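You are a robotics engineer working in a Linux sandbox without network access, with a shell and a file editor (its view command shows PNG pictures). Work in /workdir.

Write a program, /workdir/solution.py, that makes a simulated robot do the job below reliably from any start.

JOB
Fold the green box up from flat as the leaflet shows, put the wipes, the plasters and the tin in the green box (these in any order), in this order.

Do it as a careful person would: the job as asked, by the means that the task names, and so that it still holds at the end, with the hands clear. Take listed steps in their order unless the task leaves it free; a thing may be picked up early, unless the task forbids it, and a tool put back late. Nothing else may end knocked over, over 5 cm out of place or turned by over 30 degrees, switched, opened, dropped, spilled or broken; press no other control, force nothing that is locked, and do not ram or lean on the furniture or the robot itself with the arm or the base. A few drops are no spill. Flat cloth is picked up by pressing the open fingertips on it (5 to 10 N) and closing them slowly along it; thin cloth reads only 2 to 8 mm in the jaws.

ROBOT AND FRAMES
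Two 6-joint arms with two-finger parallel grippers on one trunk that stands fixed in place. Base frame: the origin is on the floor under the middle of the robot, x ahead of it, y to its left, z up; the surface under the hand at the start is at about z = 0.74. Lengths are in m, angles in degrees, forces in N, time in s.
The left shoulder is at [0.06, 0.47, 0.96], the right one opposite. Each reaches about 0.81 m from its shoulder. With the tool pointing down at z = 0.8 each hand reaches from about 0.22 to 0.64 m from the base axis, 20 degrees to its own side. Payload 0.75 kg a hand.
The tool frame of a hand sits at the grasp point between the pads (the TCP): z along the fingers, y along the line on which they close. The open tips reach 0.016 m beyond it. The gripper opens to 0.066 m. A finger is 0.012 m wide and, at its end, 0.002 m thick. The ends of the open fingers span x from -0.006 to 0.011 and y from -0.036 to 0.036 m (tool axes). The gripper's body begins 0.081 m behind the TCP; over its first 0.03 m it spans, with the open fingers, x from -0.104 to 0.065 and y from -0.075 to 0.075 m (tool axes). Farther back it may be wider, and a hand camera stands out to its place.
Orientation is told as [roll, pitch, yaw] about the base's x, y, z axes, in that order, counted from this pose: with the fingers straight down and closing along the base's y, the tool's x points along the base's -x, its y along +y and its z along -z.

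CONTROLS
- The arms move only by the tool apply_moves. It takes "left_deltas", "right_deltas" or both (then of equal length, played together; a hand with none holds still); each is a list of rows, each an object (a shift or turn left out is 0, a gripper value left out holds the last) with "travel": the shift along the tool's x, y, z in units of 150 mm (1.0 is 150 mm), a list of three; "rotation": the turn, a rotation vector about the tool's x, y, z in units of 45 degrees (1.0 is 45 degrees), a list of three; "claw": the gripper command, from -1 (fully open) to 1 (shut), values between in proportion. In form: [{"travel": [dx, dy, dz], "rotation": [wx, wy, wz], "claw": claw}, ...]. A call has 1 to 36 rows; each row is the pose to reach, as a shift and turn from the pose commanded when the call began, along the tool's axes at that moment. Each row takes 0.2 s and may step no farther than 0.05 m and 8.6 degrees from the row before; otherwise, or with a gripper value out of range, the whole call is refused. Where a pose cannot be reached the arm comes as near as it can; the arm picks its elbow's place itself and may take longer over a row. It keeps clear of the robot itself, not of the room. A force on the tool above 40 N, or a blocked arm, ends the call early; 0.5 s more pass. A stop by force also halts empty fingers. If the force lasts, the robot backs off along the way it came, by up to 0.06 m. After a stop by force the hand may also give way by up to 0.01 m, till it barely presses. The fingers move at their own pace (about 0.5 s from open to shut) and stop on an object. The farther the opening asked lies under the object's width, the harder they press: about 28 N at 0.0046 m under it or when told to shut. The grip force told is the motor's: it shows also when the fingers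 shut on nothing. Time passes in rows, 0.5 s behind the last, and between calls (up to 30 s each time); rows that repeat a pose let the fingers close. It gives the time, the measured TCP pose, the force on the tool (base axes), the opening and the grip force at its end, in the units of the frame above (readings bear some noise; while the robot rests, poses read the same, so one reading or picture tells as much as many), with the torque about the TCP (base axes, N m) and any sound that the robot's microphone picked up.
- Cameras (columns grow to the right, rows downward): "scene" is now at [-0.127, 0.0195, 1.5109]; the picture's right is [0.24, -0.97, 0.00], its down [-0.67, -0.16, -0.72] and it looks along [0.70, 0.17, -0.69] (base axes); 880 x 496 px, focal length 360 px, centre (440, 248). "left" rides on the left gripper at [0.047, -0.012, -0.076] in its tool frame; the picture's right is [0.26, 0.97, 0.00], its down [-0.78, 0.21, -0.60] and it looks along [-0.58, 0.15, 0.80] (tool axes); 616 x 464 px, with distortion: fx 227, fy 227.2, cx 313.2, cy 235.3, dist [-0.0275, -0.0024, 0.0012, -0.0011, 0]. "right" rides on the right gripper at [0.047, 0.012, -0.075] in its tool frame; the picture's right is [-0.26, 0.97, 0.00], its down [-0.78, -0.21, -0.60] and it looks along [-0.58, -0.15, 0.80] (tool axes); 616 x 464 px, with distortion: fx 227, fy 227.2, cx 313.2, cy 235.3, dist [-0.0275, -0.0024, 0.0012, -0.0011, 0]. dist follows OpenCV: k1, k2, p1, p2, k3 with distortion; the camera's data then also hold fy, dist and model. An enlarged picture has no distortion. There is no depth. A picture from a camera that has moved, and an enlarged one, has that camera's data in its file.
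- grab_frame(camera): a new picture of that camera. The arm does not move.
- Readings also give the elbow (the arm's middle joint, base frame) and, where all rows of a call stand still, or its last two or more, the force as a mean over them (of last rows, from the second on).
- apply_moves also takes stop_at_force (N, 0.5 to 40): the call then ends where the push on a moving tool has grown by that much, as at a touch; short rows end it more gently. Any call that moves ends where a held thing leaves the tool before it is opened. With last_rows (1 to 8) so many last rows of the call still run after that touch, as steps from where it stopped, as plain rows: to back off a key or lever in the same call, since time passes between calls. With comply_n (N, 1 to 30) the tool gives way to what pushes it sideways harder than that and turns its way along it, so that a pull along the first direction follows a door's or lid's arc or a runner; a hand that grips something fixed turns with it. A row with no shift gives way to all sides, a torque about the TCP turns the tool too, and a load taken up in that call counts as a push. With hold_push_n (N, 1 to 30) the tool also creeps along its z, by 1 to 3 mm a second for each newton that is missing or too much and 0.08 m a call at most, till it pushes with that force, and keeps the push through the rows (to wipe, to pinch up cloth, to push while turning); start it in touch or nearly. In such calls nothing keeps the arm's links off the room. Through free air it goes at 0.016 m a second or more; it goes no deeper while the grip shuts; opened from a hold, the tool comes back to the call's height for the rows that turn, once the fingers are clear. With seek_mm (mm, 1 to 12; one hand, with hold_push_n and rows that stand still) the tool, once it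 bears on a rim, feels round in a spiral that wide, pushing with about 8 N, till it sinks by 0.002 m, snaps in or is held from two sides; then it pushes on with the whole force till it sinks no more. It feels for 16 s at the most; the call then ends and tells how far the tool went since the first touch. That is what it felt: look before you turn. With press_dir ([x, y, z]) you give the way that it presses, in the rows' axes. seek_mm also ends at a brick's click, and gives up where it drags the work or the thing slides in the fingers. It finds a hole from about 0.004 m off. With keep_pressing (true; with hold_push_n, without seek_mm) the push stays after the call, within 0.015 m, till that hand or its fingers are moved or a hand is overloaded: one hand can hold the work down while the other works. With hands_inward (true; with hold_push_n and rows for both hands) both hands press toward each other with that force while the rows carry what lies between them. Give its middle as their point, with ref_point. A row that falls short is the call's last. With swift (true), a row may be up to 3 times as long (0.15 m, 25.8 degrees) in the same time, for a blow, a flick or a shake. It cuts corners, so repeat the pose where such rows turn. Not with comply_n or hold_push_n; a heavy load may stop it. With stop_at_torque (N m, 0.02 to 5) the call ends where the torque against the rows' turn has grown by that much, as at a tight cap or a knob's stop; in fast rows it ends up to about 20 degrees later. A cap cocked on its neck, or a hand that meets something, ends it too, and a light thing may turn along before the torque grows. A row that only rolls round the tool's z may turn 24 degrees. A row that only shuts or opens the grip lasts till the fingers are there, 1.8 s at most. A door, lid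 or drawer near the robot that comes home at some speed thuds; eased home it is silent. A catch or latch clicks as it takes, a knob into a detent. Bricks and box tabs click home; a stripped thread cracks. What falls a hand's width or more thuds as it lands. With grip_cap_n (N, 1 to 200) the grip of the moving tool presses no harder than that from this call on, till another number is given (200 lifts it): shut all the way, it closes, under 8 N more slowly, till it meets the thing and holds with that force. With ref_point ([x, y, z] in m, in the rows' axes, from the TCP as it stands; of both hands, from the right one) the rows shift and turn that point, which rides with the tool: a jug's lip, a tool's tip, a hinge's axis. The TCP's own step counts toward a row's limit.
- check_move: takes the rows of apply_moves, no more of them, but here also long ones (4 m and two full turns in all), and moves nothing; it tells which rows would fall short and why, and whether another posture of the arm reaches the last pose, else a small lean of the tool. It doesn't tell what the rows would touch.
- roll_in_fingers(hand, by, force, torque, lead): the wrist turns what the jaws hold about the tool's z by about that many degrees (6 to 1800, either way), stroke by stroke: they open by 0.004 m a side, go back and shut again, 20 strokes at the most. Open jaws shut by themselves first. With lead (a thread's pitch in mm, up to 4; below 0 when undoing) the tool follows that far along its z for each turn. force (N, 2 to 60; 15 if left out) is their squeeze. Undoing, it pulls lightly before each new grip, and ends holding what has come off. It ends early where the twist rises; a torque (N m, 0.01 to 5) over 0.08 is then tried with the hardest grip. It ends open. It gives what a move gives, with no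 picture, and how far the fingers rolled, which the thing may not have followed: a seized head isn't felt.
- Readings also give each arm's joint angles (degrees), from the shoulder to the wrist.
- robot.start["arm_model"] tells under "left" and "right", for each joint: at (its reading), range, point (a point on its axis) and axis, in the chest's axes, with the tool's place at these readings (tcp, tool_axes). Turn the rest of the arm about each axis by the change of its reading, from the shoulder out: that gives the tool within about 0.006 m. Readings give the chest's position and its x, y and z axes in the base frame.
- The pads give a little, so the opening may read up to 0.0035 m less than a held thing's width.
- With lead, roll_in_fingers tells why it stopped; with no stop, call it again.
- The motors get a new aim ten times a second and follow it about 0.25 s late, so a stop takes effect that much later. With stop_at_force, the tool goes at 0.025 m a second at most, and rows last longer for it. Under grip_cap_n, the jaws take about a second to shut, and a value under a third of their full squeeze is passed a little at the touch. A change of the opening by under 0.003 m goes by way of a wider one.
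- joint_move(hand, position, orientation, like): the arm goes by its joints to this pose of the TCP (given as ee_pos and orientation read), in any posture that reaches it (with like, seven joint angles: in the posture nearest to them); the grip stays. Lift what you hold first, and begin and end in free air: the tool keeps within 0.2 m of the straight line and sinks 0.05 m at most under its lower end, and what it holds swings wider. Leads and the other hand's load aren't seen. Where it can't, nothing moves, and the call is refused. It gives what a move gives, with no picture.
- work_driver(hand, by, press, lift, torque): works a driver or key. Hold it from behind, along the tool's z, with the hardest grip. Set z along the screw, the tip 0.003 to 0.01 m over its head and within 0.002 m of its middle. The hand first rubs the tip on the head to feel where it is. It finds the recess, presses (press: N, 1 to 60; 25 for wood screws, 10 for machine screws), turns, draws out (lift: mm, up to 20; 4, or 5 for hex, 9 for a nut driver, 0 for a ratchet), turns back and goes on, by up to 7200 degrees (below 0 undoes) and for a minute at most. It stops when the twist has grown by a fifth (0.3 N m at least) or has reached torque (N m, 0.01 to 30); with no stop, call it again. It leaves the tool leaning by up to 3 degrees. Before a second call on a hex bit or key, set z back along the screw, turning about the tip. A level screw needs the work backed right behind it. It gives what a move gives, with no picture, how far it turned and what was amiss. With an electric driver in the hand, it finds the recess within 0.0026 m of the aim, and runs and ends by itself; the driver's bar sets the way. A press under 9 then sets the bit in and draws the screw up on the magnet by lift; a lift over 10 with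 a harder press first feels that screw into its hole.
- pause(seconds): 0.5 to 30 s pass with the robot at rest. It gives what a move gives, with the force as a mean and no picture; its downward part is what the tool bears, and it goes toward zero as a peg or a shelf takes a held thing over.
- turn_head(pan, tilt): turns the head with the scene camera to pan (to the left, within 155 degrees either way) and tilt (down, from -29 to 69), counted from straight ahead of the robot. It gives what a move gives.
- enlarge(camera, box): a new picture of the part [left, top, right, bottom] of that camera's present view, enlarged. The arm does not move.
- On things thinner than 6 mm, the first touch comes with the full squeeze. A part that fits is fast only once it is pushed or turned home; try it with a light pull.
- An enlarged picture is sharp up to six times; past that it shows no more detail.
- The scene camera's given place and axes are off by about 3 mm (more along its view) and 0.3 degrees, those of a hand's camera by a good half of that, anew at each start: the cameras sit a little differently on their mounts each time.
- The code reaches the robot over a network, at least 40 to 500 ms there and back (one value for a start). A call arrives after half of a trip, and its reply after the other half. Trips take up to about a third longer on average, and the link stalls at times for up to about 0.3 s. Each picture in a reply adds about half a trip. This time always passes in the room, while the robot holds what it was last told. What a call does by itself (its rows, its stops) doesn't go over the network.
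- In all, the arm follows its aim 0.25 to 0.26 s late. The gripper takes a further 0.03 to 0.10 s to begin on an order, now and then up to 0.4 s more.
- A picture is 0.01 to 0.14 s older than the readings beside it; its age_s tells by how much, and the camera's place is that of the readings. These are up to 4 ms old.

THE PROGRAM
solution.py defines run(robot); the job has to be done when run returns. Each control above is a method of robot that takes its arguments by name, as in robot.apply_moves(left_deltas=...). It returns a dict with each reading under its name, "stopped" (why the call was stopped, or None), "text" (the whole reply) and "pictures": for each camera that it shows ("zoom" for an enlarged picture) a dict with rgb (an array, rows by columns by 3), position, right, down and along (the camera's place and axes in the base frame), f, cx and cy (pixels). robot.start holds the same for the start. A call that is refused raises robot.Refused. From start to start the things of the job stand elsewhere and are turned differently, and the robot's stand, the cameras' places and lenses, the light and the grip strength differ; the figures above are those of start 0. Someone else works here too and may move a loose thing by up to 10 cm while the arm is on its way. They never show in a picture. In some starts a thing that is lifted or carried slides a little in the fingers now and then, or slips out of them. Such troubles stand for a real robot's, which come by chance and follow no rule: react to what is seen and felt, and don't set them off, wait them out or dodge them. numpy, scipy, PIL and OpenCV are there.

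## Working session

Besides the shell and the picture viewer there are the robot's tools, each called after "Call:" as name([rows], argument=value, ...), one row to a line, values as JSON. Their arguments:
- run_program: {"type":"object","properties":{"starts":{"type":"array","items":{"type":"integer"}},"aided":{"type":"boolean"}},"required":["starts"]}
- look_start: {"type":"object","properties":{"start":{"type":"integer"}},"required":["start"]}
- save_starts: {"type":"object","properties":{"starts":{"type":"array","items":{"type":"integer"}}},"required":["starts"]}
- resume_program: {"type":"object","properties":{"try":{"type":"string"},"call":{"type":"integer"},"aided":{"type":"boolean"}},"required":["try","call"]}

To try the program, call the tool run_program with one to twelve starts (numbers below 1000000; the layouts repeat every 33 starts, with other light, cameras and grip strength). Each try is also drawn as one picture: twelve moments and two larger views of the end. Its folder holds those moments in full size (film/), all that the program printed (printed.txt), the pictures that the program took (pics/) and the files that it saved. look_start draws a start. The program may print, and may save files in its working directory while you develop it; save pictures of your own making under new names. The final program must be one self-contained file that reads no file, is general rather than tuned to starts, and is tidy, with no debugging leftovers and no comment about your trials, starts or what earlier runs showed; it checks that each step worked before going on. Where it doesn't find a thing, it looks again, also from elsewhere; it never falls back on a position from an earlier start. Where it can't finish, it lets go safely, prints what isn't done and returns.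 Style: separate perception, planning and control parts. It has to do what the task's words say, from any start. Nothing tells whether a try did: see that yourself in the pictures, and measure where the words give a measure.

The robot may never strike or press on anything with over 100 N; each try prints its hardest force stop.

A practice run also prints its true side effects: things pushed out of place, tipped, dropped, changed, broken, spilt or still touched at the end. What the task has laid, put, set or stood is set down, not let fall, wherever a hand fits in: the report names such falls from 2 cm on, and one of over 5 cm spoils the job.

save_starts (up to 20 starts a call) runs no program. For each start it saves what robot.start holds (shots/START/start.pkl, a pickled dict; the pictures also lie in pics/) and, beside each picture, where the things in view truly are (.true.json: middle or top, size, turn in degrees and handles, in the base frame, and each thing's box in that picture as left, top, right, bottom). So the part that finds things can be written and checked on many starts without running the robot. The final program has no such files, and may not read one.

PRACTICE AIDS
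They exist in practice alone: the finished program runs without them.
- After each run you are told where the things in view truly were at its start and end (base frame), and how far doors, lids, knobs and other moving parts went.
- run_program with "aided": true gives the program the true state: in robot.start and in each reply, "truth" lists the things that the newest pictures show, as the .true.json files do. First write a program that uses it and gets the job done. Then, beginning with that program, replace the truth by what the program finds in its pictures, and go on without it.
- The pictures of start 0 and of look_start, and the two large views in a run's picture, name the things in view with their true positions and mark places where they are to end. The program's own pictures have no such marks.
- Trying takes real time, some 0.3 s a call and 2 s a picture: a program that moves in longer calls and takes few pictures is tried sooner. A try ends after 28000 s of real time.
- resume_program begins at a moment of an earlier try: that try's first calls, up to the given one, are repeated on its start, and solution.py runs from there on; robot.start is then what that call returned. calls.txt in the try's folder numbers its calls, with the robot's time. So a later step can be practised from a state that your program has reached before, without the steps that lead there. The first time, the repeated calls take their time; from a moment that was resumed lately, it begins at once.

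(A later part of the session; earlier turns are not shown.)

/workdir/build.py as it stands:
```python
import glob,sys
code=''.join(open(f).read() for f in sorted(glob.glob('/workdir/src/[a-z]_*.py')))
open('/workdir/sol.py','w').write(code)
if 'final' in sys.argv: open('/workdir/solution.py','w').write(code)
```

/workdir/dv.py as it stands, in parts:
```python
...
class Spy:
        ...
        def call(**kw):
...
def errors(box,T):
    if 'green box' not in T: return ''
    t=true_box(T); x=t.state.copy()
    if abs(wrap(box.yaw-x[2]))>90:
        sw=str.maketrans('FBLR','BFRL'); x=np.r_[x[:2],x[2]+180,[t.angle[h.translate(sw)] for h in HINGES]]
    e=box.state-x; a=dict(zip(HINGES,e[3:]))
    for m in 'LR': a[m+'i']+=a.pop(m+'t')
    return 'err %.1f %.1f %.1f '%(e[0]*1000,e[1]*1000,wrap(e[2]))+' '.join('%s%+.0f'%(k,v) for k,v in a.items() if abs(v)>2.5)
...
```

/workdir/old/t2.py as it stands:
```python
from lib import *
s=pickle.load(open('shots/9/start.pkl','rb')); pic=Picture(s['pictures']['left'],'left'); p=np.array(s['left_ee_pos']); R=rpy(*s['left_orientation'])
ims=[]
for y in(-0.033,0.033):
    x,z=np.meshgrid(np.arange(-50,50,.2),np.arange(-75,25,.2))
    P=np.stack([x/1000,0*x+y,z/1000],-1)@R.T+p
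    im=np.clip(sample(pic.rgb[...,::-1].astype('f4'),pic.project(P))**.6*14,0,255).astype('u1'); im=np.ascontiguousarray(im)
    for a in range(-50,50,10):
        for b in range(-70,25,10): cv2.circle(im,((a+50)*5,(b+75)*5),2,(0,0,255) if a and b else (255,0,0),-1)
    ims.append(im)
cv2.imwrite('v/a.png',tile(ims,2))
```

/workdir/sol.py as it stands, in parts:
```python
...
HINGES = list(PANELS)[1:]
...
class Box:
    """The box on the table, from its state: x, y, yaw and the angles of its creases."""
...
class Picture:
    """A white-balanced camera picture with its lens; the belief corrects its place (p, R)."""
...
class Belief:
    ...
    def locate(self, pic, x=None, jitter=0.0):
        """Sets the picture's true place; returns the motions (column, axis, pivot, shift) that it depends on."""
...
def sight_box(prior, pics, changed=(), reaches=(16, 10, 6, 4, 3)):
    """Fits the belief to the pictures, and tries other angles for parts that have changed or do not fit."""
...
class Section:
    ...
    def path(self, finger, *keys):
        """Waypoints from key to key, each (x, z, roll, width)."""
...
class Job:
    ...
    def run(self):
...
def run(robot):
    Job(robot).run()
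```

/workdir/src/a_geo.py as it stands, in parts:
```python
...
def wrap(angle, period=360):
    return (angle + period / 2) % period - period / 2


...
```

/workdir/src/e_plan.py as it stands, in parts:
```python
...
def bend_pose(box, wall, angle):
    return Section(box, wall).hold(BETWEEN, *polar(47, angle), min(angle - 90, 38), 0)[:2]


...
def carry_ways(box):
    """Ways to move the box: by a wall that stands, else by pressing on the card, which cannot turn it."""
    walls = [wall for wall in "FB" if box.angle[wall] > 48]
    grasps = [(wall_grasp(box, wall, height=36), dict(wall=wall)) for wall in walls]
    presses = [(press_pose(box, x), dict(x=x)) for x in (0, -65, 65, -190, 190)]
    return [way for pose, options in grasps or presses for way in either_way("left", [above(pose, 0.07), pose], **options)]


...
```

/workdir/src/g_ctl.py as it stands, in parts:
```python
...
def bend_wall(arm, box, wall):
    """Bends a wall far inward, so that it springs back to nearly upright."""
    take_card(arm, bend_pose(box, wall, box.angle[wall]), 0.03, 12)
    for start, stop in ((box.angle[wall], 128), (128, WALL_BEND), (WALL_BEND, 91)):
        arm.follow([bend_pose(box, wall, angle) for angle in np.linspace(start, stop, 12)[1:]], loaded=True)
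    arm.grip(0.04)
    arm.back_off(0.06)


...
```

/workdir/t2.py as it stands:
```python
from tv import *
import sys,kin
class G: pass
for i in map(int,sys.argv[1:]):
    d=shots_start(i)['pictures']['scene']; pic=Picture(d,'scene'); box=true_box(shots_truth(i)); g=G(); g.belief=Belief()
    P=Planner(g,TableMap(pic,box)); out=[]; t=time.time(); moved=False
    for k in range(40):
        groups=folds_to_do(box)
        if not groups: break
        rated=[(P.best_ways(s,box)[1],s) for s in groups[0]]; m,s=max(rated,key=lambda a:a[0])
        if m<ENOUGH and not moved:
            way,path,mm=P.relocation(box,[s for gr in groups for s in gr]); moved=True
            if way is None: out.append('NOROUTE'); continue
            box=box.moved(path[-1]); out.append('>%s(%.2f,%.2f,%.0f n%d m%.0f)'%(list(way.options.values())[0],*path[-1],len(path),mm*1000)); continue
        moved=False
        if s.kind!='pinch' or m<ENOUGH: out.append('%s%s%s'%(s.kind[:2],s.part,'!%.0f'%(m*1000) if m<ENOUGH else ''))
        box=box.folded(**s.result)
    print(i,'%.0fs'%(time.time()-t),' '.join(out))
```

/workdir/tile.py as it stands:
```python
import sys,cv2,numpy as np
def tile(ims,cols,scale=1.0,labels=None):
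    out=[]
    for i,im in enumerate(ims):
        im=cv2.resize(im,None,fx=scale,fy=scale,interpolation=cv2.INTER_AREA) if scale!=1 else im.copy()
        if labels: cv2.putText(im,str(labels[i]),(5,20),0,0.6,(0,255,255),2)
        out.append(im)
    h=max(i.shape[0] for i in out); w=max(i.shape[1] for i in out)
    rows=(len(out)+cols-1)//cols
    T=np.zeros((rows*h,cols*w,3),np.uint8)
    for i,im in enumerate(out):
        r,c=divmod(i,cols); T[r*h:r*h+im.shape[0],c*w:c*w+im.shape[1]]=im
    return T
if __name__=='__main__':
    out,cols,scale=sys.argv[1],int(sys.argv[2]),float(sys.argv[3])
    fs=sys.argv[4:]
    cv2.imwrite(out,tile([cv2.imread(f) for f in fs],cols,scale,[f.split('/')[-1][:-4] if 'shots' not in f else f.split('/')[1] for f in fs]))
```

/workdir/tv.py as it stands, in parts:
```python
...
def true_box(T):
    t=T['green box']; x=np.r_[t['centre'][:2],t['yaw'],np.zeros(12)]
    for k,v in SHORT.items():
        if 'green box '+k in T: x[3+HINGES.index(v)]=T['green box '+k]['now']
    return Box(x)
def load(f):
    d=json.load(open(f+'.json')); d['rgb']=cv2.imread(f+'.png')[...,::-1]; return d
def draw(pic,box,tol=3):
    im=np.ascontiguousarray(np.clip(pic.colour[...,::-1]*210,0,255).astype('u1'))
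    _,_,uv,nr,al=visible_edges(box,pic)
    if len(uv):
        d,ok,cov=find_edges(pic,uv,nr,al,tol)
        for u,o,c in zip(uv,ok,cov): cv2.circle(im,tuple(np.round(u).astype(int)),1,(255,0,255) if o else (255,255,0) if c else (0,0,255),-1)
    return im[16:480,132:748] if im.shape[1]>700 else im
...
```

```bash
cd /workdir; sed -i 's/\*polar(47, angle), min(angle - 90, 38), 0)/*polar(46, angle), np.clip(angle - 90, -15, 38), 0)/; s/box.angle\[wall\] > 48\]/box.angle[wall] > 65]/' src/e_plan.py; sed -i 's/take_card(arm, bend_pose(box, wall, box.angle\[wall\]), 0.03, 12)/take_card(arm, bend_pose(box, wall, box.angle[wall]), 0.036, 12)/' src/g_ctl.py; python3 build.py; (python3 t2.py $(seq 0 16) > /tmp/a.txt & python3 t2.py $(seq 17 32) > /tmp/b.txt; wait); cat /tmp/a.txt /tmp/b.txt | sed -E 's/ (ra|be|ea|ti)[A-Z]+\b( |$)/ /g; s/ (ra|be|ea|ti)[A-Z]+ / /g; s/ n[0-9]+//g' | cut -c1-230
```

```text
0 3s beB >F(0.38,0.32,45 m40) >F(0.29,0.22,90 m34) tuR >F(0.38,0.21,225 m40) tuL
1 3s >0(0.34,0.28,-53 m23) beB >F(0.35,0.24,52 m24) >F(0.28,0.19,97 m32) tuR >B(0.29,0.19,262 m43) tuL
2 5s >0(0.36,0.26,-63 m29) beB >F(0.37,0.20,-93 m33) >F(0.40,0.23,-108 m36) >F(0.34,0.19,-78 m40) tuL >F(0.31,0.16,72 m43) tuR
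3 4s >0(0.38,0.25,-67 m26) beB eaLF >F(0.43,0.25,-112 m44) >F(0.35,0.19,-82 m41) tuL >F(0.35,0.15,38 m41) tuR
4 5s >0(0.38,0.26,-75 m30) beB >F(0.33,0.26,-60 m37) >F(0.39,0.24,-105 m36) >B(0.32,0.18,-90 m45) tuL >F(0.32,0.16,75 m47) tuR
5 5s >0(0.38,0.27,-82 m28) beB >F(0.34,0.25,-52 m26) >F(0.43,0.22,-112 m36) >F(0.40,0.11,-127 m40) tuL >F(0.34,0.13,-262 m40) tuR
6 4s >-65(0.44,0.20,-92 m30) >F(0.41,0.23,43 m26) eaRF >B(0.39,0.12,43 m40) tuR >F(0.39,0.12,-77 m40) tuL
7 5s beB >F(0.39,0.22,40 m36) >F(0.42,0.21,70 m29) tuR >F(0.39,0.19,220 m44) tuL
8 5s >0(0.39,0.29,-63 m27) beB eaLF >F(0.41,0.29,-108 m41) >F(0.35,0.21,-93 m40) tuL >F(0.36,0.15,42 m48) tuR
9 4s beB >F(0.37,0.13,-105 m41) >F(0.37,0.13,-270 m43) tuR >F(0.37,0.09,-135 m52) tuL
10 4s >-65(0.42,0.20,-125 m28) >F(0.39,0.26,-170 m32) eaRB >F(0.47,0.19,-125 m27) tuL >F(0.45,0.17,-290 m45) tuR
11 4s >0(0.39,0.27,-65 m25) beB eaLF >F(0.42,0.27,-110 m46) >F(0.34,0.21,-95 m45) tuL >F(0.36,0.14,40 m48) tuR
12 3s >0(0.39,0.30,-68 m30) beB eaLF >F(0.42,0.21,-113 m30) tuL >F(0.39,0.19,37 m40) tuR
13 5s beB >F(0.36,0.13,-88 m38) tiL >F(0.50,0.13,-133 m41) >F(0.39,0.12,-88 m49) tuL >F(0.35,0.09,47 m45) tuR
14 6s >0(0.41,0.20,-57 m29) beB >B(0.30,0.21,-72 m37) >F(0.39,0.21,93 m44) >F(0.33,0.18,93 m40) tuR >F(0.35,0.09,228 m45) tuL
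15 4s >0(0.47,0.25,-83 m30) >F(0.44,0.28,52 m25) eaRB >B(0.43,0.16,52 m45) tuR >F(0.41,0.15,-83 m42) tuL
16 4s beB >F(0.36,0.16,-111 m34) >F(0.43,0.26,-111 m47) >F(0.34,0.17,-96 m43) tuL >F(0.34,0.16,54 m45) tuR
17 4s >0(0.39,0.38,-59 m25) beB eaLF >F(0.42,0.38,-89 m43) >F(0.33,0.24,-104 m41) tuL >F(0.36,0.21,46 m41) tuR
18 4s >0(0.39,0.29,-81 m27) beB eaLF >F(0.40,0.30,-96 m40) >F(0.33,0.23,-96 m48) tuL >F(0.33,0.21,69 m43) tuR
19 5s >0(0.37,0.17,-80 m33) beB >F(0.31,0.21,-65 m32) >F(0.37,0.17,85 m43) >F(0.36,0.15,100 m43) tuR >F(0.36,0.08,220 m40) tuL
20 4s beB >F(0.39,0.27,82 m33) tiL >F(0.34,0.22,82 m42) tuR >F(0.36,0.15,217 m43) tuL
21 5s >0(0.40,0.26,-77 m27) beB eaLB >F(0.42,0.26,-107 m49) >F(0.34,0.20,-92 m49) tuL >F(0.34,0.16,58 m43) tuR
22 5s beB >F(0.36,0.18,-91 m33) >F(0.37,0.18,-271 m43) >F(0.37,0.12,-316 m49) tuR >F(0.34,0.11,-451 m44) tuL
23 6s >0(0.38,0.17,-71 m29) beB >F(0.38,0.24,-86 m33) >F(0.40,0.19,-266 m44) >F(0.34,0.15,-266 m42) tuR >F(0.32,0.13,-101 m41) tuL
24 5s >0(0.39,0.19,-72 m40) beB >F(0.33,0.21,-57 m23) >F(0.38,0.15,93 m41) >F(0.32,0.10,93 m40) tuR >F(0.35,0.07,228 m45) tuL
25 4s beB >F(0.38,0.28,82 m37) >F(0.34,0.24,82 m40) tuR >F(0.38,0.19,217 m41) tuL
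26 6s >0(0.41,0.23,-33 m32) beB eaRF >F(0.42,0.23,-78 m40) >F(0.41,0.23,-108 m39) >F(0.35,0.19,-78 m40) tuL >F(0.33,0.13,57 m41) tuR
27 3s beB >F(0.40,0.30,-89 m26) >F(0.34,0.21,-89 m44) tuL >F(0.33,0.18,61 m42) tuR
28 5s >0(0.38,0.22,-64 m23) beB eaRB >F(0.37,0.22,-94 m41) >F(0.41,0.22,-109 m35) >F(0.35,0.18,-79 m43) tuL >F(0.35,0.07,41 m44) tuR
29 5s beB >F(0.36,0.13,-111 m38) >F(0.42,0.22,-111 m41) >F(0.36,0.18,-81 m42) tuL >F(0.36,0.15,39 m43) tuR
30 6s >0(0.40,0.20,-39 m27) beB eaRB >F(0.40,0.20,-84 m43) >F(0.43,0.20,-114 m34) >F(0.36,0.14,-84 m47) tuL >F(0.34,0.08,51 m41) tuR
31 4s >0(0.36,0.42,-59 m26) >F(0.38,0.41,1 m28) eaLB >F(0.35,0.38,61 m33) >F(0.27,0.24,91 m39) tuR >F(0.30,0.23,256 m40) tuL
32 5s >0(0.36,0.26,-26 m34) beB >F(0.37,0.20,-101 m34) >F(0.45,0.21,-116 m40) >F(0.37,0.14,-131 m45) tuL >F(0.37,0.14,-266 m41) tuR
```

Call:
run_program(starts=[9,6,0], aided=true)

```text
start 9: the program ran to its end; ended at 1076 s after 636 calls; force stops 1, the hardest at 44 N; side effects: none; picture: runs/049_start9/film.png
truly, at the start (base frame, m): green box middle [0.352, 0.179, 0.741], turned -60.0 degrees; wipes middle [0.447, -0.154, 0.762], turned -46.0 degrees; green box inside top [0.356, 0.181, 0.743], turned -60.0 degrees; plasters middle [0.501, -0.095, 0.759], turned -42.0 degrees; tin middle [0.555, -0.036, 0.761], turned -42.0 degrees; green box front wall middle [0.273, 0.134, 0.741], turned to 0.0 degrees (shut 90.0, open 0.0); green box right front ear middle [0.335, 0.028, 0.741], turned to 0.0 degrees (shut 90.0, open 0.0); green box left outer wall middle [0.289, 0.289, 0.741], turned to 0.0 degrees (shut 90.0, open 0.0); green box left front ear middle [0.214, 0.24, 0.741], turned to 0.0 degrees (shut 90.0, open 0.0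); green box right inner wall middle [0.447, 0.012, 0.741], turned to 0.0 degrees (shut 90.0, open 0.0); green box back wall middle [0.431, 0.224, 0.741], turned to 0.0 degrees (shut 90.0, open 0.0); small bamboo board middle [0.504, -0.091, 0.743], turned -42.0 degrees; green box left wall top middle [0.273, 0.317, 0.741], turned to 0.0 degrees (shut 90.0, open 0.0); green box right wall top middle [0.431, 0.04, 0.741], turned to 0.0 degrees (shut 90.0, open 0.0); green box right outer wall middle [0.415, 0.068, 0.741], turned to 0.0 degrees (shut 90.0, open 0.0); green box left back ear middle [0.369, 0.329, 0.741], turned to 0.0 degrees (shut 90.0, open 0.0)
truly, at the end (base frame, m): green box middle [0.38, 0.02, 0.741], turned -131.0 degrees; wipes middle [0.447, -0.154, 0.762], turned -46.0 degrees; green box inside top [0.383, 0.017, 0.743], turned -131.0 degrees; plasters middle [0.501, -0.095, 0.759], turned -42.0 degrees; tin middle [0.555, -0.036, 0.761], turned -42.0 degrees; green box front wall middle [0.328, 0.065, 0.77], turned to 75.5 degrees (shut 90.0, open 0.0); green box right front ear middle [0.284, -0.027, 0.775], turned to 83.1 degrees (shut 90.0, open 0.0); green box left front ear middle [0.413, 0.124, 0.775], turned to 78.5 degrees (shut 90.0, open 0.0); green box right outer wall middle [0.301, -0.072, 0.76], turned to 39.1 degrees (shut 90.0, open 0.0); green box right wall top middle [0.285, -0.091, 0.78], turned to 0.7 degrees (shut 90.0, open 0.0); green box right back ear middle [0.346, -0.084, 0.774], turned to 77.9 degrees (shut 90.0, open 0.0); green box back wall middle [0.432, -0.025, 0.77], turned to 77.2 degrees (shut 90.0, open 0.0); green box left inner wall middle [0.476, 0.132, 0.786], turned to 74.5 degrees (shut 90.0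, open 0.0); green box left back ear middle [0.478, 0.069, 0.774], turned to 77.3 degrees (shut 90.0, open 0.0); green box right inner wall middle [0.269, -0.109, 0.801], turned to 0.8 degrees (shut 90.0, open 0.0); green box left outer wall middle [0.463, 0.116, 0.749], turned to 14.2 degrees (shut 90.0, open 0.0)
truly, parts that move: green box front wall turns from 90 (shut) to 0 (open) degrees: 0 at the start, 0 to 138.8 on the way, 75.5 at the end; green box right front ear turns from 90 (shut) to 0 (open) degrees: 0 at the start, -4.5 to 153.7 on the way, 83.1 at the end; green box left outer wall turns from 90 (shut) to 0 (open) degrees: 0 at the start, -0.6 to 94.3 on the way, 14.2 at the end; green box left front ear turns from 90 (shut) to 0 (open) degrees: 0 at the start, -4.5 to 151.9 on the way, 78.5 at the end; green box right inner wall turns from 90 (shut) to 0 (open) degrees: 0 at the start, -0.1 to 1.5 on the way, 0.8 at the end; green box back wall turns from 90 (shut) to 0 (open) degrees: 0 at the start, 0 to 139.3 on the way, 77.2 at the end; green box left wall top turns from 90 (shut) to 0 (open) degrees: 0 at the start, 0 to 57.1 on the way, 26.4 at the end; green box right wall top turns from 90 (shut) to 0 (open) degrees: 0 at the start, 0 to 3.4 on the way, 0.7 at the end
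-4
     . 595 r w25.2 g0 F [-0.3, 0.8, 13.8] (354,38,-103) F89 LF78 RF92 B88 LB84 RB86 Lo38 Lt24 Li74 Ro39
   see 598 slr s341 d0.14 err 1.2 1.4 0.4 LF+7 RF-5
     . 599 l w66.2 g0 F [0.9, -0.4, -0.2] (354,38,-103) F89 LF78 RF92 B88 LB84 RB86 Lo38 Lt24 Li74 Ro39
     . 600 l w66.2 g0 F [0.9, -0.7, 1.0] (354,38,-103) F89 LF85 RF92 B88 LB84 RB86 Lo38 Lt24 Li74 Ro39
     . 601 l w66.2 g0 F [-2.9, 1.3, 0.2] (354,38,-103) F89 LF85 RF92 B88 LB84 RB86 Lo38 Lt24 Li74 Ro39
     . 602 l w66.3 g1 F [-1.6, 6.1, 12.2] (356,36,-103) F89 LF83 RF93 B88 LB83 RB87 Lo31 Lt38 Li89 Ro39
     . 603 l w46.4 g1 F [-2.3, 6.9, 6.3] (355,25,-104) F90 LF85 RF106 B88 LB84 RB99 Lo35 Lt38 Li88 Ro39
     . 604 l w46.4 g0 F [-0.7, 6.8, 9.7] (354,20,-104) F91 LF86 RF111 B88 LB85 RB104 Lo32 Lt40 Li87 Ro39
     . 605 l w41.8 g0 F [-2.2, 3.4, 2.4] (351,13,-103) F92 LF89 RF119 B88 LB89 RB110 Lo23 Lt39 Li103 Ro39
     . 606 l w36.6 g0 F [-1.9, 2.4, 1.3] (351,13,-103) F92 LF89 RF119 B88 LB89 RB110 Lo22 Lt39 Li109 Ro39
     . 607 l w36.6 g0 F [-1.6, 3.1, 2.2] (351,13,-103) F92 LF89 RF118 B88 LB89 RB110 Lo19 Lt39 Li119 Ro39
     . 608 l w36.5 g1 F [-2.4, 4.4, 2.9] (351,13,-103) F92 LF87 RF118 B88 LB88 RB110 Lo14 Lt42 Li125 Ro39
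     . 609 l w30.4 g1 F [0.2, -1.3, 3.4] (351,13,-103) F92 LF87 RF118 B88 LB87 RB110 Lo12 Lt43 Li128 Ro39
     . 610 l w22.9 g2 F [2.5, -6.5, -1.4] (350,15,-102) F92 LF87 RF117 B88 LB87 RB108 Lo12 Lt43 Li128 Ro39
     . 611 l w17.2 g1 F [3.4, -6.2, -3.2] (349,16,-101) F91 LF85 RF116 B88 LB85 RB107 Lo12 Lt42 Li126 Ro39
     . 612 l w12.0 g1 F [2.6, -5.8, -3.3] (349,17,-101) F91 LF78 RF116 B88 LB78 RB106 Lt38 Li124 Ro39
     . 613 l w1.9 g31 F [2.1, -5.9, 0.3] (349,20,-101) F91 LF78 RF114 B88 LB78 RB104 Lt33 Li128 Ro39
     . 614 l w66.0 g0 F [0.9, 0.2, -1.7] (349,20,-101) F91 LF78 RF114 B88 LB80 RB104 Lo8 Lt26 Li75 Ro39
     . 615 l w66.0 g0 F [-1.9, 2.7, -1.0] (349,20,-101) F91 LF78 RF114 B91 LB81 RB104 Lo8 Lt26 Li74 Ro39
     . 616 r w26.9 g0 F [0.6, 2.8, -1.6] (349,20,-101) F77 LF78 RF83 B91 LB77 RB78 Lo14 Lt26 Li74 Ro39
   see 619 slr s367 d0.12 err 2.1 1.9 -0.1 B-12 Ri+3
619 t1043 move {'wall': 'F'} -> [ 381.   22. -131.] | (349,20,-101) F77 LF78 RF83 B91 LB77 RB78 Lo14 Lt26 Li74 Ro39
   see 623 sl s149 d0.43 RB L F LB err 2.1 1.7 -0.1 Ri+3
   see 624 sl s158 d0.41 RB L F LB err 2.1 1.5 -0.1 Li-7 Ri+3
   see 634 sl s197 d0.16 err 1.8 1.0 0.3 Lo-3 Ri+3
Not finished: gave up on: tip L
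END 636 t1076 (380,20,-131) F76 LF78 RF83 B77 LB77 RB78 Lo14 Lt26 Li74 Ro39

start 6: the program ran to its end; ended at 168 s after 91 calls; force stops 0; side effects: none; picture: runs/049_start6/film.png
truly, at the start (base frame, m): green box middle [0.51, 0.05, 0.741], turned -92.0 degrees; wipes middle [0.353, -0.259, 0.762], turned -96.0 degrees; green box inside top [0.514, 0.049, 0.743], turned -92.0 degrees; plasters middle [0.433, -0.262, 0.759], turned -93.0 degrees; tin middle [0.513, -0.266, 0.761], turned -92.0 degrees; green box front wall middle [0.42, 0.053, 0.741], turned to 0.0 degrees (shut 90.0, open 0.0); green box left front ear middle [0.426, 0.175, 0.741], turned to 0.0 degrees (shut 90.0, open 0.0); green box right front ear middle [0.417, -0.069, 0.741], turned to 0.0 degrees (shut 90.0, open 0.0); green box left outer wall middle [0.515, 0.177, 0.741], turned to 0.0 degrees (shut 90.0, open 0.0); green box left wall top middle [0.516, 0.209, 0.741], turned to 0.0 degrees (shut 90.0, open 0.0); green box left inner wall middle [0.517, 0.241, 0.741], turned to 0.0 degrees (shut 90.0, open 0.0); green box right outer wall middle [0.506, -0.078, 0.741], turned to 0.0 degrees (shut 90.0, open 0.0); green box right wall top middle [0.504, -0.11, 0.741], turned to 0.0 degrees (shut 90.0, open 0.0); green box back wall middle [0.601, 0.046, 0.741], turned to 0.0 degrees (shut 90.0, open 0.0); green box left back ear middle [0.604, 0.169, 0.741], turned to 0.0 degrees (shut 90.0, open 0.0); green box right inner wall middle [0.503, -0.142, 0.741], turned to 0.0 degrees (shut 90.0, open 0.0)
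truly, at the end (base frame, m): green box middle [0.369, 0.154, 0.741], turned -86.0 degrees; wipes middle [0.353, -0.259, 0.762], turned -96.0 degrees; green box inside top [0.373, 0.154, 0.743], turned -86.0 degrees; plasters middle [0.433, -0.262, 0.759], turned -93.0 degrees; tin middle [0.513, -0.266, 0.761], turned -92.0 degrees; green box back wall middle [0.459, 0.161, 0.742], turned to 0.1 degrees (shut 90.0, open 0.0); green box right back ear middle [0.467, 0.038, 0.742], turned to 0.4 degrees (shut 90.0, open 0.0); green box left back ear middle [0.449, 0.282, 0.742], turned to 0.8 degrees (shut 90.0, open 0.0); green box right outer wall middle [0.378, 0.027, 0.742], turned to 0.1 degrees (shut 90.0, open 0.0); green box left outer wall middle [0.359, 0.281, 0.742], turned to 0.2 degrees (shut 90.0, open 0.0); green box right wall top middle [0.381, -0.006, 0.742], turned to 0.0 degrees (shut 90.0, open 0.0); green box front wall middle [0.278, 0.147, 0.742], turned to 0.2 degrees (shut 90.0, open 0.0); green box left wall top middle [0.357, 0.313, 0.742], turned to -0.0 degrees (shut 90.0, open 0.0); green box right inner wall middle [0.383, -0.037, 0.742], turned to 0.0 degrees (shut 90.0, open 0.0); green box left inner wall middle [0.354, 0.345, 0.742], turned to -0.0 degrees (shut 90.0, open 0.0); green box right front ear middle [0.289, 0.025, 0.742], turned to 0.3 degrees (shut 90.0, open 0.0)
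truly, parts that move: green box front wall turns from 90 (shut) to 0 (open) degrees: 0 at the start, 0 to 0.2 on the way, 0.2 at the end; green box left front ear turns from 90 (shut) to 0 (open) degrees: 0 at the start, 0 to 0.1 on the way, 0.1 at the end; green box right front ear turns from 90 (shut) to 0 (open) degrees: 0 at the start, 0 to 0.3 on the way, 0.3 at the end; green box left outer wall turns from 90 (shut) to 0 (open) degrees: 0 at the start, 0 to 0.3 on the way, 0.2 at the end; green box left wall top turns from 90 (shut) to 0 (open) degrees: 0 at the start, 0 to 0 on the way, -0 at the end; green box left inner wall turns from 90 (shut) to 0 (open) degrees: 0 at the start, 0 to 0 on the way, -0 at the end; green box right outer wall turns from 90 (shut) to 0 (open) degrees: 0 at the start, 0 to 0.4 on the way, 0.1 at the end; green box right wall top turns from 90 (shut) to 0 (open) degrees: 0 at the start, 0 to 0 on the way, 0 at the end
   see 9 s s164 d0.23 L R LF RF err -0.9 -1.8 -0.2 
   see 12 sl s294 d0.15 L R err 2.0 -0.6 -0.2 
   see 15 sl s211 d0.29 L R LF err 2.2 -1.7 -0.2 LF+92
   see 16 sl s211 d0.29 L R LF err 2.0 -1.4 -0.1 LF+92
   see 19 sl s304 d0.15 L R err 1.7 -1.5 -0.1 
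   see 22 sl s282 d0.13 L R err 2.1 -1.3 -0.1 
  calib left [ 0.3  0.1  0.1 -1.6 -1.1  1.2 -2.9 -2.4 -0.3  0.2 -0.2 -0.1]
22 t47 move {'x': 65} -> [362. 169.  88.] | (510,50,-92) 
   see 25 sl s248 d0.15 L R err 1.9 -1.2 -0.1 
   see 31 sl s-28 d1.42 B LB L F RB LF err -18.1 0.2 -5.7 F+41 RF+71 B+17 LB+21 RB+13 Li+87
   see 32 sl s229 d0.16 R err 2.1 -1.1 0.0 
32 t69 pinch F  | (390,152,-86) 
   see 36 sl s231 d0.17 err 2.2 -1.1 0.0 
   see 44 sl s237 d0.15 err 2.8 -1.3 0.1 
44 t98 pinch F  | (382,153,-86) 
  !! refused 46 row 1 steps farther than a row can; nothing moved
Step interrupted: apply_moves was refused: row 1 steps farther than a row can; nothing moved
   see 50 sl s252 d0.14 err 2.9 -1.3 0.1 
50 t104 pinch F  | (382,153,-86) 
   see 53 sl s237 d0.15 err 3.0 -1.2 0.2 
   see 63 sl s241 d0.14 err 3.0 -0.5 0.3 
63 t126 pinch F  | (375,153,-86) 
  !! refused 65 row 1 steps farther than a row can; nothing moved
Step interrupted: apply_moves was refused: row 1 steps farther than a row can; nothing moved
   see 67 sl s250 d0.13 err 3.1 -0.6 0.3 
67 t129 pinch F  | (375,153,-86) 
  !! refused 68 row 1 steps farther than a row can; nothing moved
Step interrupted: apply_moves was refused: row 1 steps farther than a row can; nothing moved
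   see 72 sl s255 d0.14 err 3.1 -0.6 0.3 
72 t137 pinch F  | (375,153,-86) 
   see 75 sl s235 d0.15 err 3.2 -0.6 0.3 
   see 84 sl s240 d0.14 err 3.6 -1.3 0.3 
84 t158 pinch F  | (369,154,-86) 
  !! refused 86 row 1 steps farther than a row can; nothing moved
Step interrupted: apply_moves was refused: row 1 steps farther than a row can; nothing moved
   see 88 sl s250 d0.13 err 3.6 -1.3 0.3 
88 t161 pinch F  | (369,154,-86) 
  !! refused 89 row 1 steps farther than a row can; nothing moved
Step interrupted: apply_moves was refused: row 1 steps farther than a row can; nothing moved
   see 91 sl s251 d0.14 err 3.6 -1.3 0.3 
Not finished: gave up on: pinch F
END 91 t161 (369,154,-86)

start 0: the program ran to its end; ended at 5 s after 4 calls; force stops 0; side effects: none; picture: runs/049_start0/film.png
truly, at the start (base frame, m): green box middle [0.318, 0.36, 0.741], turned -45.0 degrees; wipes middle [0.413, 0.022, 0.762], turned -51.0 degrees; green box inside top [0.321, 0.363, 0.743], turned -45.0 degrees; plasters middle [0.471, 0.076, 0.759], turned -48.0 degrees; tin middle [0.53, 0.13, 0.761], turned -47.0 degrees; green box right front ear middle [0.342, 0.211, 0.741], turned to 0.0 degrees (shut 90.0, open 0.0); small bamboo board middle [0.475, 0.079, 0.743], turned -47.0 degrees; green box back wall middle [0.382, 0.424, 0.741], turned to 0.0 degrees (shut 90.0, open 0.0); green box right inner wall middle [0.454, 0.225, 0.741], turned to 0.0 degrees (shut 90.0, open 0.0); green box right wall top middle [0.431, 0.247, 0.741], turned to 0.0 degrees (shut 90.0, open 0.0); green box left back ear middle [0.295, 0.51, 0.741], turned to 0.0 degrees (shut 90.0, open 0.0); green box front wall middle [0.254, 0.296, 0.741], turned to 0.0 degrees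 (shut 90.0, open 0.0); green box left outer wall middle [0.228, 0.45, 0.741], turned to 0.0 degrees (shut 90.0, open 0.0); green box right outer wall middle [0.408, 0.27, 0.741], turned to 0.0 degrees (shut 90.0, open 0.0); green box right back ear middle [0.468, 0.337, 0.741], turned to 0.0 degrees (shut 90.0, open 0.0); green box left wall top middle [0.205, 0.473, 0.741], turned to 0.0 degrees (shut 90.0, open 0.0)
truly, at the end (base frame, m): green box middle [0.318, 0.36, 0.741], turned -45.0 degrees; wipes middle [0.413, 0.022, 0.762], turned -51.0 degrees; green box inside top [0.321, 0.363, 0.743], turned -45.0 degrees; plasters middle [0.471, 0.076, 0.759], turned -48.0 degrees; tin middle [0.53, 0.13, 0.761], turned -47.0 degrees; green box right front ear middle [0.342, 0.211, 0.741], turned to 0.0 degrees (shut 90.0, open 0.0); small bamboo board middle [0.475, 0.079, 0.743], turned -47.0 degrees; green box left back ear middle [0.295, 0.51, 0.741], turned to 0.0 degrees (shut 90.0, open 0.0); green box left outer wall middle [0.228, 0.45, 0.741], turned to 0.0 degrees (shut 90.0, open 0.0); green box left wall top middle [0.205, 0.473, 0.741], turned to 0.0 degrees (shut 90.0, open 0.0); green box right inner wall middle [0.454, 0.225, 0.741], turned to 0.0 degrees (shut 90.0, open 0.0); green box left inner wall middle [0.182, 0.495, 0.741], turned to 0.0 degrees (shut 90.0, open 0.0); green box right wall top middle [0.431, 0.247, 0.741], turned to 0.0 degrees (shut 90.0, open 0.0); green box front wall middle [0.254, 0.296, 0.741], turned to 0.0 degrees (shut 90.0, open 0.0); green box right outer wall middle [0.408, 0.27, 0.741], turned to 0.0 degrees (shut 90.0, open 0.0); green box back wall middle [0.382, 0.424, 0.741], turned to 0.0 degrees (shut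 90.0, open 0.0)
truly, parts that move: green box right front ear turns from 90 (shut) to 0 (open) degrees: 0 at the start, 0 to 0 on the way, 0 at the end; green box back wall turns from 90 (shut) to 0 (open) degrees: 0 at the start, 0 to 0 on the way, 0 at the end; green box right inner wall turns from 90 (shut) to 0 (open) degrees: 0 at the start, 0 to 0 on the way, 0 at the end; green box right wall top turns from 90 (shut) to 0 (open) degrees: 0 at the start, 0 to 0 on the way, 0 at the end; green box left back ear turns from 90 (shut) to 0 (open) degrees: 0 at the start, 0 to 0 on the way, 0 at the end; green box front wall turns from 90 (shut) to 0 (open) degrees: 0 at the start, 0 to 0 on the way, 0 at the end; green box left outer wall turns from 90 (shut) to 0 (open) degrees: 0 at the start, 0 to 0 on the way, 0 at the end; green box right outer wall turns from 90 (shut) to 0 (open) degrees: 0 at the start, 0 to 0 on the way, 0 at the end
Not finished: out of reach
END 4 t5 (318,360,-45)
```

```bash
cd /workdir; grep -v '^$' runs/049_start9/printed.txt | cut -c1-150 | awk 'NR<=135'
```

```text
   see 9 s s135 d0.27 LF err 0.3 0.7 -0.5 LF+29
   see 12 sl s249 d0.19 LF err 0.3 2.2 -0.5 LF+28
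   see 15 sl s144 d0.40 RB L R B RF LF err 0.7 1.9 -0.4 
   see 17 sl s-91 d4.25 R L B F RF err -122.9 101.0 43.2 F+5 LF+80 RF+68 B+3 RB-4 Lo+78 Ro+25 Ri+161
   see 20 sl s273 d0.19 R L LF err 0.3 1.8 -0.4 
   see 23 sl s236 d0.21 R LF err 0.6 1.7 -0.4 
  calib left [ 0.2  0.1 -0.1 -2.   0.9  0.   1.8 -2.5  0.1  0.1  0.  -0.1]
23 t40 pinch B  | (352,179,-60) 
   see 26 sl s213 d0.18 R L err 0.7 1.7 -0.4 
   see 34 sl s217 d0.11 L err 0.9 2.7 -0.4 
34 t58 pinch B  | (351,177,-60) B18
   see 38 sl s225 d0.10 err 1.1 2.7 -0.3 
   see 47 sl s232 d0.08 err 1.1 2.7 -0.0 
47 t75 raise B  | (350,177,-60) B31
   see 51 sl s223 d0.10 R L err 1.2 2.7 -0.0 
  !! 54 [('stopped in row 14 (left hand)', 'the held thing left the tool; the commanded pose is now the measured one')]
   see 59 sl s204 d0.18 LF err 1.5 2.1 0.1 LF+52
59 t93 bend B  | (341,168,-60) B58
   see 63 sl s230 d0.09 R err 1.6 2.0 0.1 LF+52
   see 75 sl s193 d0.22 R LF err 1.1 2.4 0.2 LF+52
75 t119 pinch F  | (342,168,-60) B77
   see 79 sl s171 d0.21 R LF err 1.2 2.3 0.2 LF+55
   see 89 sl s186 d0.19 LF err 1.9 1.9 0.1 LF+55
89 t139 pinch F  | (341,169,-60) B76
   see 93 sl s179 d0.21 R LF err 2.0 2.0 0.1 LF+55
   see 103 sl s181 d0.20 R LF err 1.2 1.4 0.1 LF+55
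103 t158 pinch F  | (342,170,-60) B76
   see 107 sl s183 d0.19 R LF err 1.2 1.4 0.1 LF+44
   see 115 sl s184 d0.19 R LF err 1.2 1.8 0.1 LF+44
115 t177 pinch F  | (342,171,-60) B76
   see 119 sl s181 d0.19 R LF err 1.3 1.8 0.1 LF+44
   see 128 sl s187 d0.18 R LF err 1.8 2.4 0.1 LF+44
128 t195 pinch F  | (343,170,-60) F18 B76
   see 132 sl s187 d0.19 R LF err 1.8 2.4 0.1 LF+44
   see 140 sl s210 d0.11 R err 1.7 1.5 -0.0 LF+27
140 t214 raise F  | (345,172,-60) F33 B76
   see 144 sl s209 d0.11 R err 1.7 1.5 -0.0 LF+27
  !! 147 [('stopped in row 14 (left hand)', 'the held thing left the tool; the commanded pose is now the measured one')]
   see 152 sl s255 d0.07 err 1.8 2.1 0.0 
152 t234 bend F  | (356,179,-60) F59 B75
   see 156 sl s216 d0.17 err 1.8 2.1 0.0 
   see 167 sl s306 d0.05 err 2.3 1.7 0.1 
167 t258 ear RF  | (357,180,-60) F76 B75
   see 171 sl s257 d0.09 err 2.2 1.8 0.1 
   see 182 sl s319 d0.07 err 2.4 1.8 0.2 
182 t280 ear LB  | (353,182,-57) F75 RF79 B75
   see 185 sl s301 d0.07 err 2.4 1.9 0.2 
   see 194 sl s326 d0.04 err 1.9 2.4 0.2 
194 t302 ear RB  | (364,182,-52) F75 RF78 B75 LB77
   see 197 sl s300 d0.16 L err 1.7 2.5 0.1 
   see 206 sl s379 d0.06 err 1.6 2.0 -0.2 
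206 t326 move {'wall': 'F'} -> [ 383.   25. -129.] | (366,188,-54) F75 RF78 B76 LB77 RB78
   see 209 sl s235 d0.17 err 1.6 1.9 -0.2 
   see 219 sl s190 d0.20 F err 1.5 0.8 0.3 Li+3
219 t348 ear LF  | (382,24,-129) F74 RF78 B76 LB77 RB78
   see 222 sl s264 d0.09 err 1.6 0.7 0.3 Ri+3
   see 231 sl s279 d0.11 err 1.2 0.8 0.2 Ri+3
231 t372 tip L {'wall': 'F'} | (378,24,-131) F72 LF79 RF78 B76 LB77 RB78
   see 234 sl s138 d0.36 F err 1.2 0.8 0.2 
   see 235 sl s138 d0.36 F err 1.2 0.8 0.2 
   see 246 sl s159 d0.33 F RF err -0.2 1.1 -0.3 
   see 247 sl s162 d0.31 F err 0.3 1.1 -0.3 RF-78
247 t398 move {'wall': 'F'} -> [ 447.  176. -113.] | (387,25,-128) F70 LF78 RF78 B73 LB76 RB78 Lo39
   see 251 sl s182 d0.25 F err -0.2 1.2 -0.2 
   see 252 sl s182 d0.25 F err -0.2 1.3 -0.2 
   see 261 sl s200 d0.17 err 1.1 1.0 0.4 
261 t426 tip R {'wall': 'F'} | (447,174,-114) F70 LF78 RF78 B73 LB76 RB78 Lo39
   see 264 sl s239 d0.12 err 1.3 0.9 0.4 
   see 273 sl s230 d0.11 err 0.5 1.8 0.1 
273 t447 move {'wall': 'F'} -> [374. 128. -84.] | (449,171,-114) F69 LF78 RF78 B72 LB76 RB77 Lo39 Ro44
   see 277 sl s220 d0.11 err 0.5 1.7 0.1 
   see 287 sl s128 d0.43 F LF RF err 1.2 1.2 0.3 Ri+3
   see 288 sl s128 d0.43 F LF RF err 1.0 1.5 0.3 Ri+3
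288 t466 tuck L {'lean': 15} | (376,129,-84) F68 LF78 RF78 B72 LB76 RB77 Lo39 Ro44
     . 289 l w29.9 g0 F [1.8, 1.0, 0.0] (376,129,-84) F68 LF78 RF78 B72 LB76 RB77 Lo39 Ro44
     . 290 r w66.1 g0 F [-2.8, -5.1, 0.0] (376,129,-84) F68 LF78 RF78 B72 LB76 RB77 Lo39 Ro44
   see 292 sr s332 d0.09 err 1.6 1.4 0.2 Li+3 Ri+3
     . 293 r w66.1 g0 F [0.6, 0.1, 0.0] (376,129,-84) F68 LF78 RF78 B72 LB76 RB77 Lo39 Ro44
   see 295 sr s348 d0.08 RF err 1.7 1.8 0.3 Li+3
     . 296 r w66.1 g0 F [-0.3, -1.5, -1.1] (376,129,-84) F68 LF78 RF78 B72 LB76 RB77 Lo39 Ro44
   see 298 sr s322 d0.06 err 2.0 1.9 0.2 Li+3
     . 299 r w66.1 g0 F [3.5, 4.9, -0.4] (376,129,-84) F68 LF78 RF78 B72 LB76 RB77 Lo39 Ro44
   see 301 sr s367 d0.07 err 1.9 1.8 0.3 Li+3
  calib right [-0.2  0.5 -0.7  0.5 -2.1 -1.9 -6.4 -3.3  2.8  0.   0.2 -0.1]
     . 302 l w29.9 g0 F [0.4, 0.7, 0.5] (376,129,-84) F68 LF78 RF78 B72 LB76 RB77 Lo39 Ro44
     . 303 r w66.1 g0 F [-2.3, -3.7, -0.1] (376,129,-84) F68 LF78 RF78 B72 LB76 RB77 Lo39 Ro44
   see 306 slr s418 d0.05 err 1.6 1.5 0.3 Li+3
     . 307 r w66.1 g0 F [-1.9, -3.0, -0.6] (376,129,-84) F68 LF78 RF78 B72 LB76 RB77 Lo39 Ro44
     . 308 r w66.1 g0 F [1.3, 1.4, 0.8] (376,129,-84) F68 LF78 RF78 B72 LB76 RB77 Lo39 Ro44
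     . 309 r w60.9 g0 F [1.5, 0.8, 2.9] (376,129,-84) F68 LF78 RF78 B72 LB76 RB77 Lo39 Ro44
     . 310 r w55.7 g0 F [-0.1, -1.7, 3.6] (376,129,-84) F70 LF78 RF76 B72 LB76 RB77 Lo39 Ro44
     . 311 r w50.0 g0 F [-1.1, -1.1, 7.2] (376,129,-84) F72 LF78 RF78 B73 LB76 RB78 Lo39 Ro44
     . 312 r w45.4 g0 F [-1.2, -1.3, 8.2] (376,129,-84) F73 LF78 RF78 B74 LB76 RB80 Lo39 Ro44
     . 313 r w40.0 g0 F [0.1, -0.4, 11.0] (376,129,-84) F75 LF78 RF80 B76 LB76 RB81 Lo39 Ro44
     . 314 r w35.3 g0 F [-1.2, -2.6, 9.0] (376,129,-84) F77 LF78 RF80 B79 LB76 RB81 Lo39 Ro44
     . 315 r w29.8 g0 F [-4.8, -5.3, 11.0] (376,129,-84) F80 LF78 RF80 B82 LB76 RB81 Lo39 Ro44
   see 318 slr s356 d0.09 err 1.4 1.5 0.4 
     . 319 r w24.8 g0 F [0.8, -0.6, 13.7] (376,129,-84) F84 LF78 RF83 B83 LB77 RB84 Lo37 Ro44
   see 322 slr s367 d0.07 err 1.4 1.6 0.4 
     . 323 r w21.2 g0 F [0.2, 0.3, 12.8] (376,129,-84) F86 LF78 RF82 B85 LB78 RB83 Lo33 Ro44
   see 326 slr s354 d0.09 err 1.4 1.5 0.5 
     . 327 l w65.8 g0 F [0.9, -0.2, 1.4] (376,129,-84) F86 LF78 RF82 B85 LB78 RB83 Lo33 Ro44
     . 328 l w65.8 g0 F [1.6, 0.0, 0.6] (377,129,-84) F86 LF78 RF82 B85 LB78 RB83 Lo33 Ro44
     . 329 l w65.8 g0 F [-1.5, 1.5, 0.7] (389,50,-83) F77 LF78 RF78 B77 LB77 RB78 Lo40 Ro43
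     . 330 l w65.8 g0 F [0.7, 0.4, 1.9] (389,50,-83) F77 LF78 RF78 B77 LB77 RB78 Lo40 Ro43
     . 331 l w46.2 g0 F [-1.0, 1.7, 1.7] (389,50,-83) F77 LF78 RF78 B77 LB77 RB78 Lo40 Ro43
     . 332 l w46.2 g0 F [-0.4, 0.7, 0.2] (389,50,-83) F77 LF78 RF78 B77 LB77 RB78 Lo40 Ro43
     . 333 l w42.1 g0 F [-1.9, 0.7, 1.0] (389,50,-83) F77 LF78 RF78 B77 LB77 RB78 Lo40 Ro43
     . 334 l w36.2 g0 F [-1.7, 1.4, 0.6] (389,50,-83) F77 LF78 RF78 B77 LB77 RB78 Lo39 Ro43
     . 335 l w36.3 g1 F [-2.2, 2.8, 2.8] (390,45,-83) F77 LF78 RF78 B77 LB77 RB78 Lo28 Lt8 Li8 Ro43
     . 336 l w36.9 g1 F [-3.2, 2.9, 3.6] (391,42,-83) F77 LF78 RF78 B77 LB77 RB78 Lo19 Lt18 Li14 Ro43
     . 337 l w29.3 g3 F [1.3, -1.4, 3.5] (391,41,-83 T2) F77 LF78 RF78 B77 LB77 RB78 Lo15 Lt20 Li22 Ro43
  !! 338 [('stopped in row 2 (left hand)', 'the held thing left the tool; the commanded pose is now the measured one')]
     . 338 l w23.8 g4 F [-1.9, 2.3, 3.6] (389,45,-84) F76 LF78 RF78 B77 LB77 RB78 Lo14 Lt17 Li29 Ro43
     . 339 l w22.9 g2 F [-0.9, 0.1, 0.2] (389,47,-83) F76 LF78 RF78 B77 LB77 RB77 Lo14 Lt18 Li31 Ro43
     . 340 l w17.1 g2 F [2.8, -2.7, 1.2] (388,53,-84) F76 LF78 RF78 B77 LB77 RB77 Lo14 Lt18 Li36 Ro42
     . 341 l w8.2 g2 F [2.8, -2.6, 0.6] (389,61,-83) F76 LF78 RF78 B77 LB77 RB77 Lo15 Lt20 Li43 Ro42
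     . 342 l w1.7 g31 F [1.4, -2.1, 1.1] (390,65,-83) F76 LF78 RF78 B77 LB77 RB77 Lo15 Lt22 Li52 Ro42
     . 343 l w66.1 g0 F [-0.7, -0.1, -1.3] (389,44,-84) F76 LF78 RF78 B77 LB77 RB77 Lo25 Lt8 Li24 Ro42
     . 344 l w66.1 g0 F [-2.0, 1.8, -0.6] (389,44,-84) F76 LF78 RF78 B77 LB77 RB77 Lo25 Lt8 Li24 Ro42
     . 345 r w23.1 g0 F [2.6, 4.9, -1.4] (389,44,-84) F76 LF78 RF78 B77 LB77 RB77 Lo25 Lt8 Li24 Ro42
   see 348 slr s5 d1.02 RB L R B F RF LF err -6.4 83.4 -0.4 RF-78 LB+15 RB-62 Lo+56 Li+33 Ro-43 Ri+64
   see 350 slr s339 d0.06 err 1.7 0.7 -0.2 Ri+3
350 t557 move {'wall': 'F'} -> [376. 105. -99.] | (389,44,-84) F76 LF78 RF78 B77 LB77 RB77 Lo25 Lt8 Li24 Ro42
   see 354 sl s177 d0.33 R F err 1.6 1.0 -0.3 Ri+3
   see 355 sl s177 d0.33 R F err 1.6 1.2 -0.3 Ri+3
   see 365 sl s162 d0.31 F err 1.6 1.4 -0.3 Ri+3
   see 366 sl s162 d0.31 F err 1.6 1.6 -0.3 Ri+3
366 t595 tip L {'wall': 'F'} | (375,104,-99) F75 LF78 RF78 B77 LB77 RB77 Lo26 Lt8 Li24 Ro42
   see 369 sl s135 d0.30 RB L R err 1.5 1.5 -0.3 LF-42 RF-51 RB-69 Ri+3
   see 370 sl s135 d0.30 RB L R err 1.4 1.5 -0.3 LF-42 RF-51 RB-69 Ri+3
   see 380 sl s132 d0.29 RB R RF err 1.6 1.9 -0.1 LF-46 RF-54 RB-65 Lo-3 Li+4 Ri+4
   see 381 sl s133 d0.29 RB R RF err 1.6 1.9 -0.1 LF-46 RF-54 RB-65 Lo-3 Li+4 Ri+4
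381 t630 ear RF  | (376,103,-99) F74 LF78 RF78 B73 LB76 RB77 Lo45 Lt8 Li24 Ro42
   see 385 sl s115 d0.44 R B err 1.5 1.6 -0.0 Lo+44 Li-13 Ri+4
```

```bash
cd /workdir
cat > lk.py <<'E'
"""replay saved looks: lk.py show run call... | lk.py all run..."""
from dv import *
def load_look(f):
    d=pickle.load(open(f,'rb')); pics=[]
    for data,src,rd in d['pics']:
        data=dict(data,rgb=cv2.imdecode(data['rgb'],1)); p=Picture(data,src,rd); p.data=data; pics.append(p)
    return d,pics
def rdir(r): return glob.glob('/workdir/runs/%s*'%r)[0]
if __name__=='__main__':
  if sys.argv[1]=='show':
    ims=[];labs=[]
    for a in sys.argv[2:]:
        r,c=a.split(':'); d,pics=load_look(rdir(r)+'/looks/%s.pkl'%c); s=sight_box(d['prior'],pics,d['changed'],d['reaches'] or (16,10,6,4,3))
        print(a,'s%.0f d%.2f'%(s.score,s.doubt),s.wrong,errors(s.box,d['T']))
        for p in pics: s.belief.locate(p); ims.append(draw(p,s.box)); labs.append(a)
    cv2.imwrite('v/a.png',tile(ims,4 if len(ims)>4 else 2,0.75 if len(ims)>4 else 1,labs))
  else:
    for r in sys.argv[2:]:
        out=[]
        for f in sorted(glob.glob(rdir(r)+'/looks/*.pkl'),key=lambda f:int(os.path.basename(f)[:-4])):
            d,pics=load_look(f); pr=d['prior']; t=true_box(d['T']); 
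            if abs(wrap(pr.x[2]-t.yaw))>90:
                sw=str.maketrans('FBLR','BFRL'); t=Box(np.r_[t.state[:2],t.yaw+180,[t.angle[h.translate(sw)] for h in HINGES]])
            for k,h in enumerate(HINGES):
                if abs(pr.x[3+k]-t.angle[h])>12 and h not in d['changed'] and h[0] not in d['changed']: pr.x[3+k]=t.angle[h]
            s=sight_box(pr,pics,d['changed'],d['reaches'] or (16,10,6,4,3)); e=errors(s.box,d['T']).split()[4:]
            out.append('%s:%.2f%s'%(os.path.basename(f)[:-4],s.doubt,'['+' '.join(e)+']' if e else ''))
        print(r,' '.join(out))
E
python3 lk.py show 049_start9:9 049_start9:15 049_start9:234 049_start9:287 049_start6:15 049_start6:36 049_start9:369
```

```text
049_start9:9 s135 d0.27 {'LF'} err 0.3 0.7 -0.5 LF+29
049_start9:15 s144 d0.40 {'R', 'B', 'LF', 'RF', 'L', 'RB'} err 0.7 1.9 -0.4 
049_start9:234 s138 d0.36 {'F'} err 1.2 0.8 0.2 
049_start9:287 s128 d0.43 {'LF', 'RF', 'F'} err 1.2 1.2 0.3 Ri+3
049_start6:15 s211 d0.29 {'LF', 'R', 'L'} err 2.2 -1.7 -0.2 LF+92
049_start6:36 s231 d0.17 set() err 2.2 -1.1 0.0 
049_start9:369 s135 d0.30 {'L', 'R', 'RB'} err 1.5 1.5 -0.3 LF-42 RF-51 RB-69 Ri+3
```

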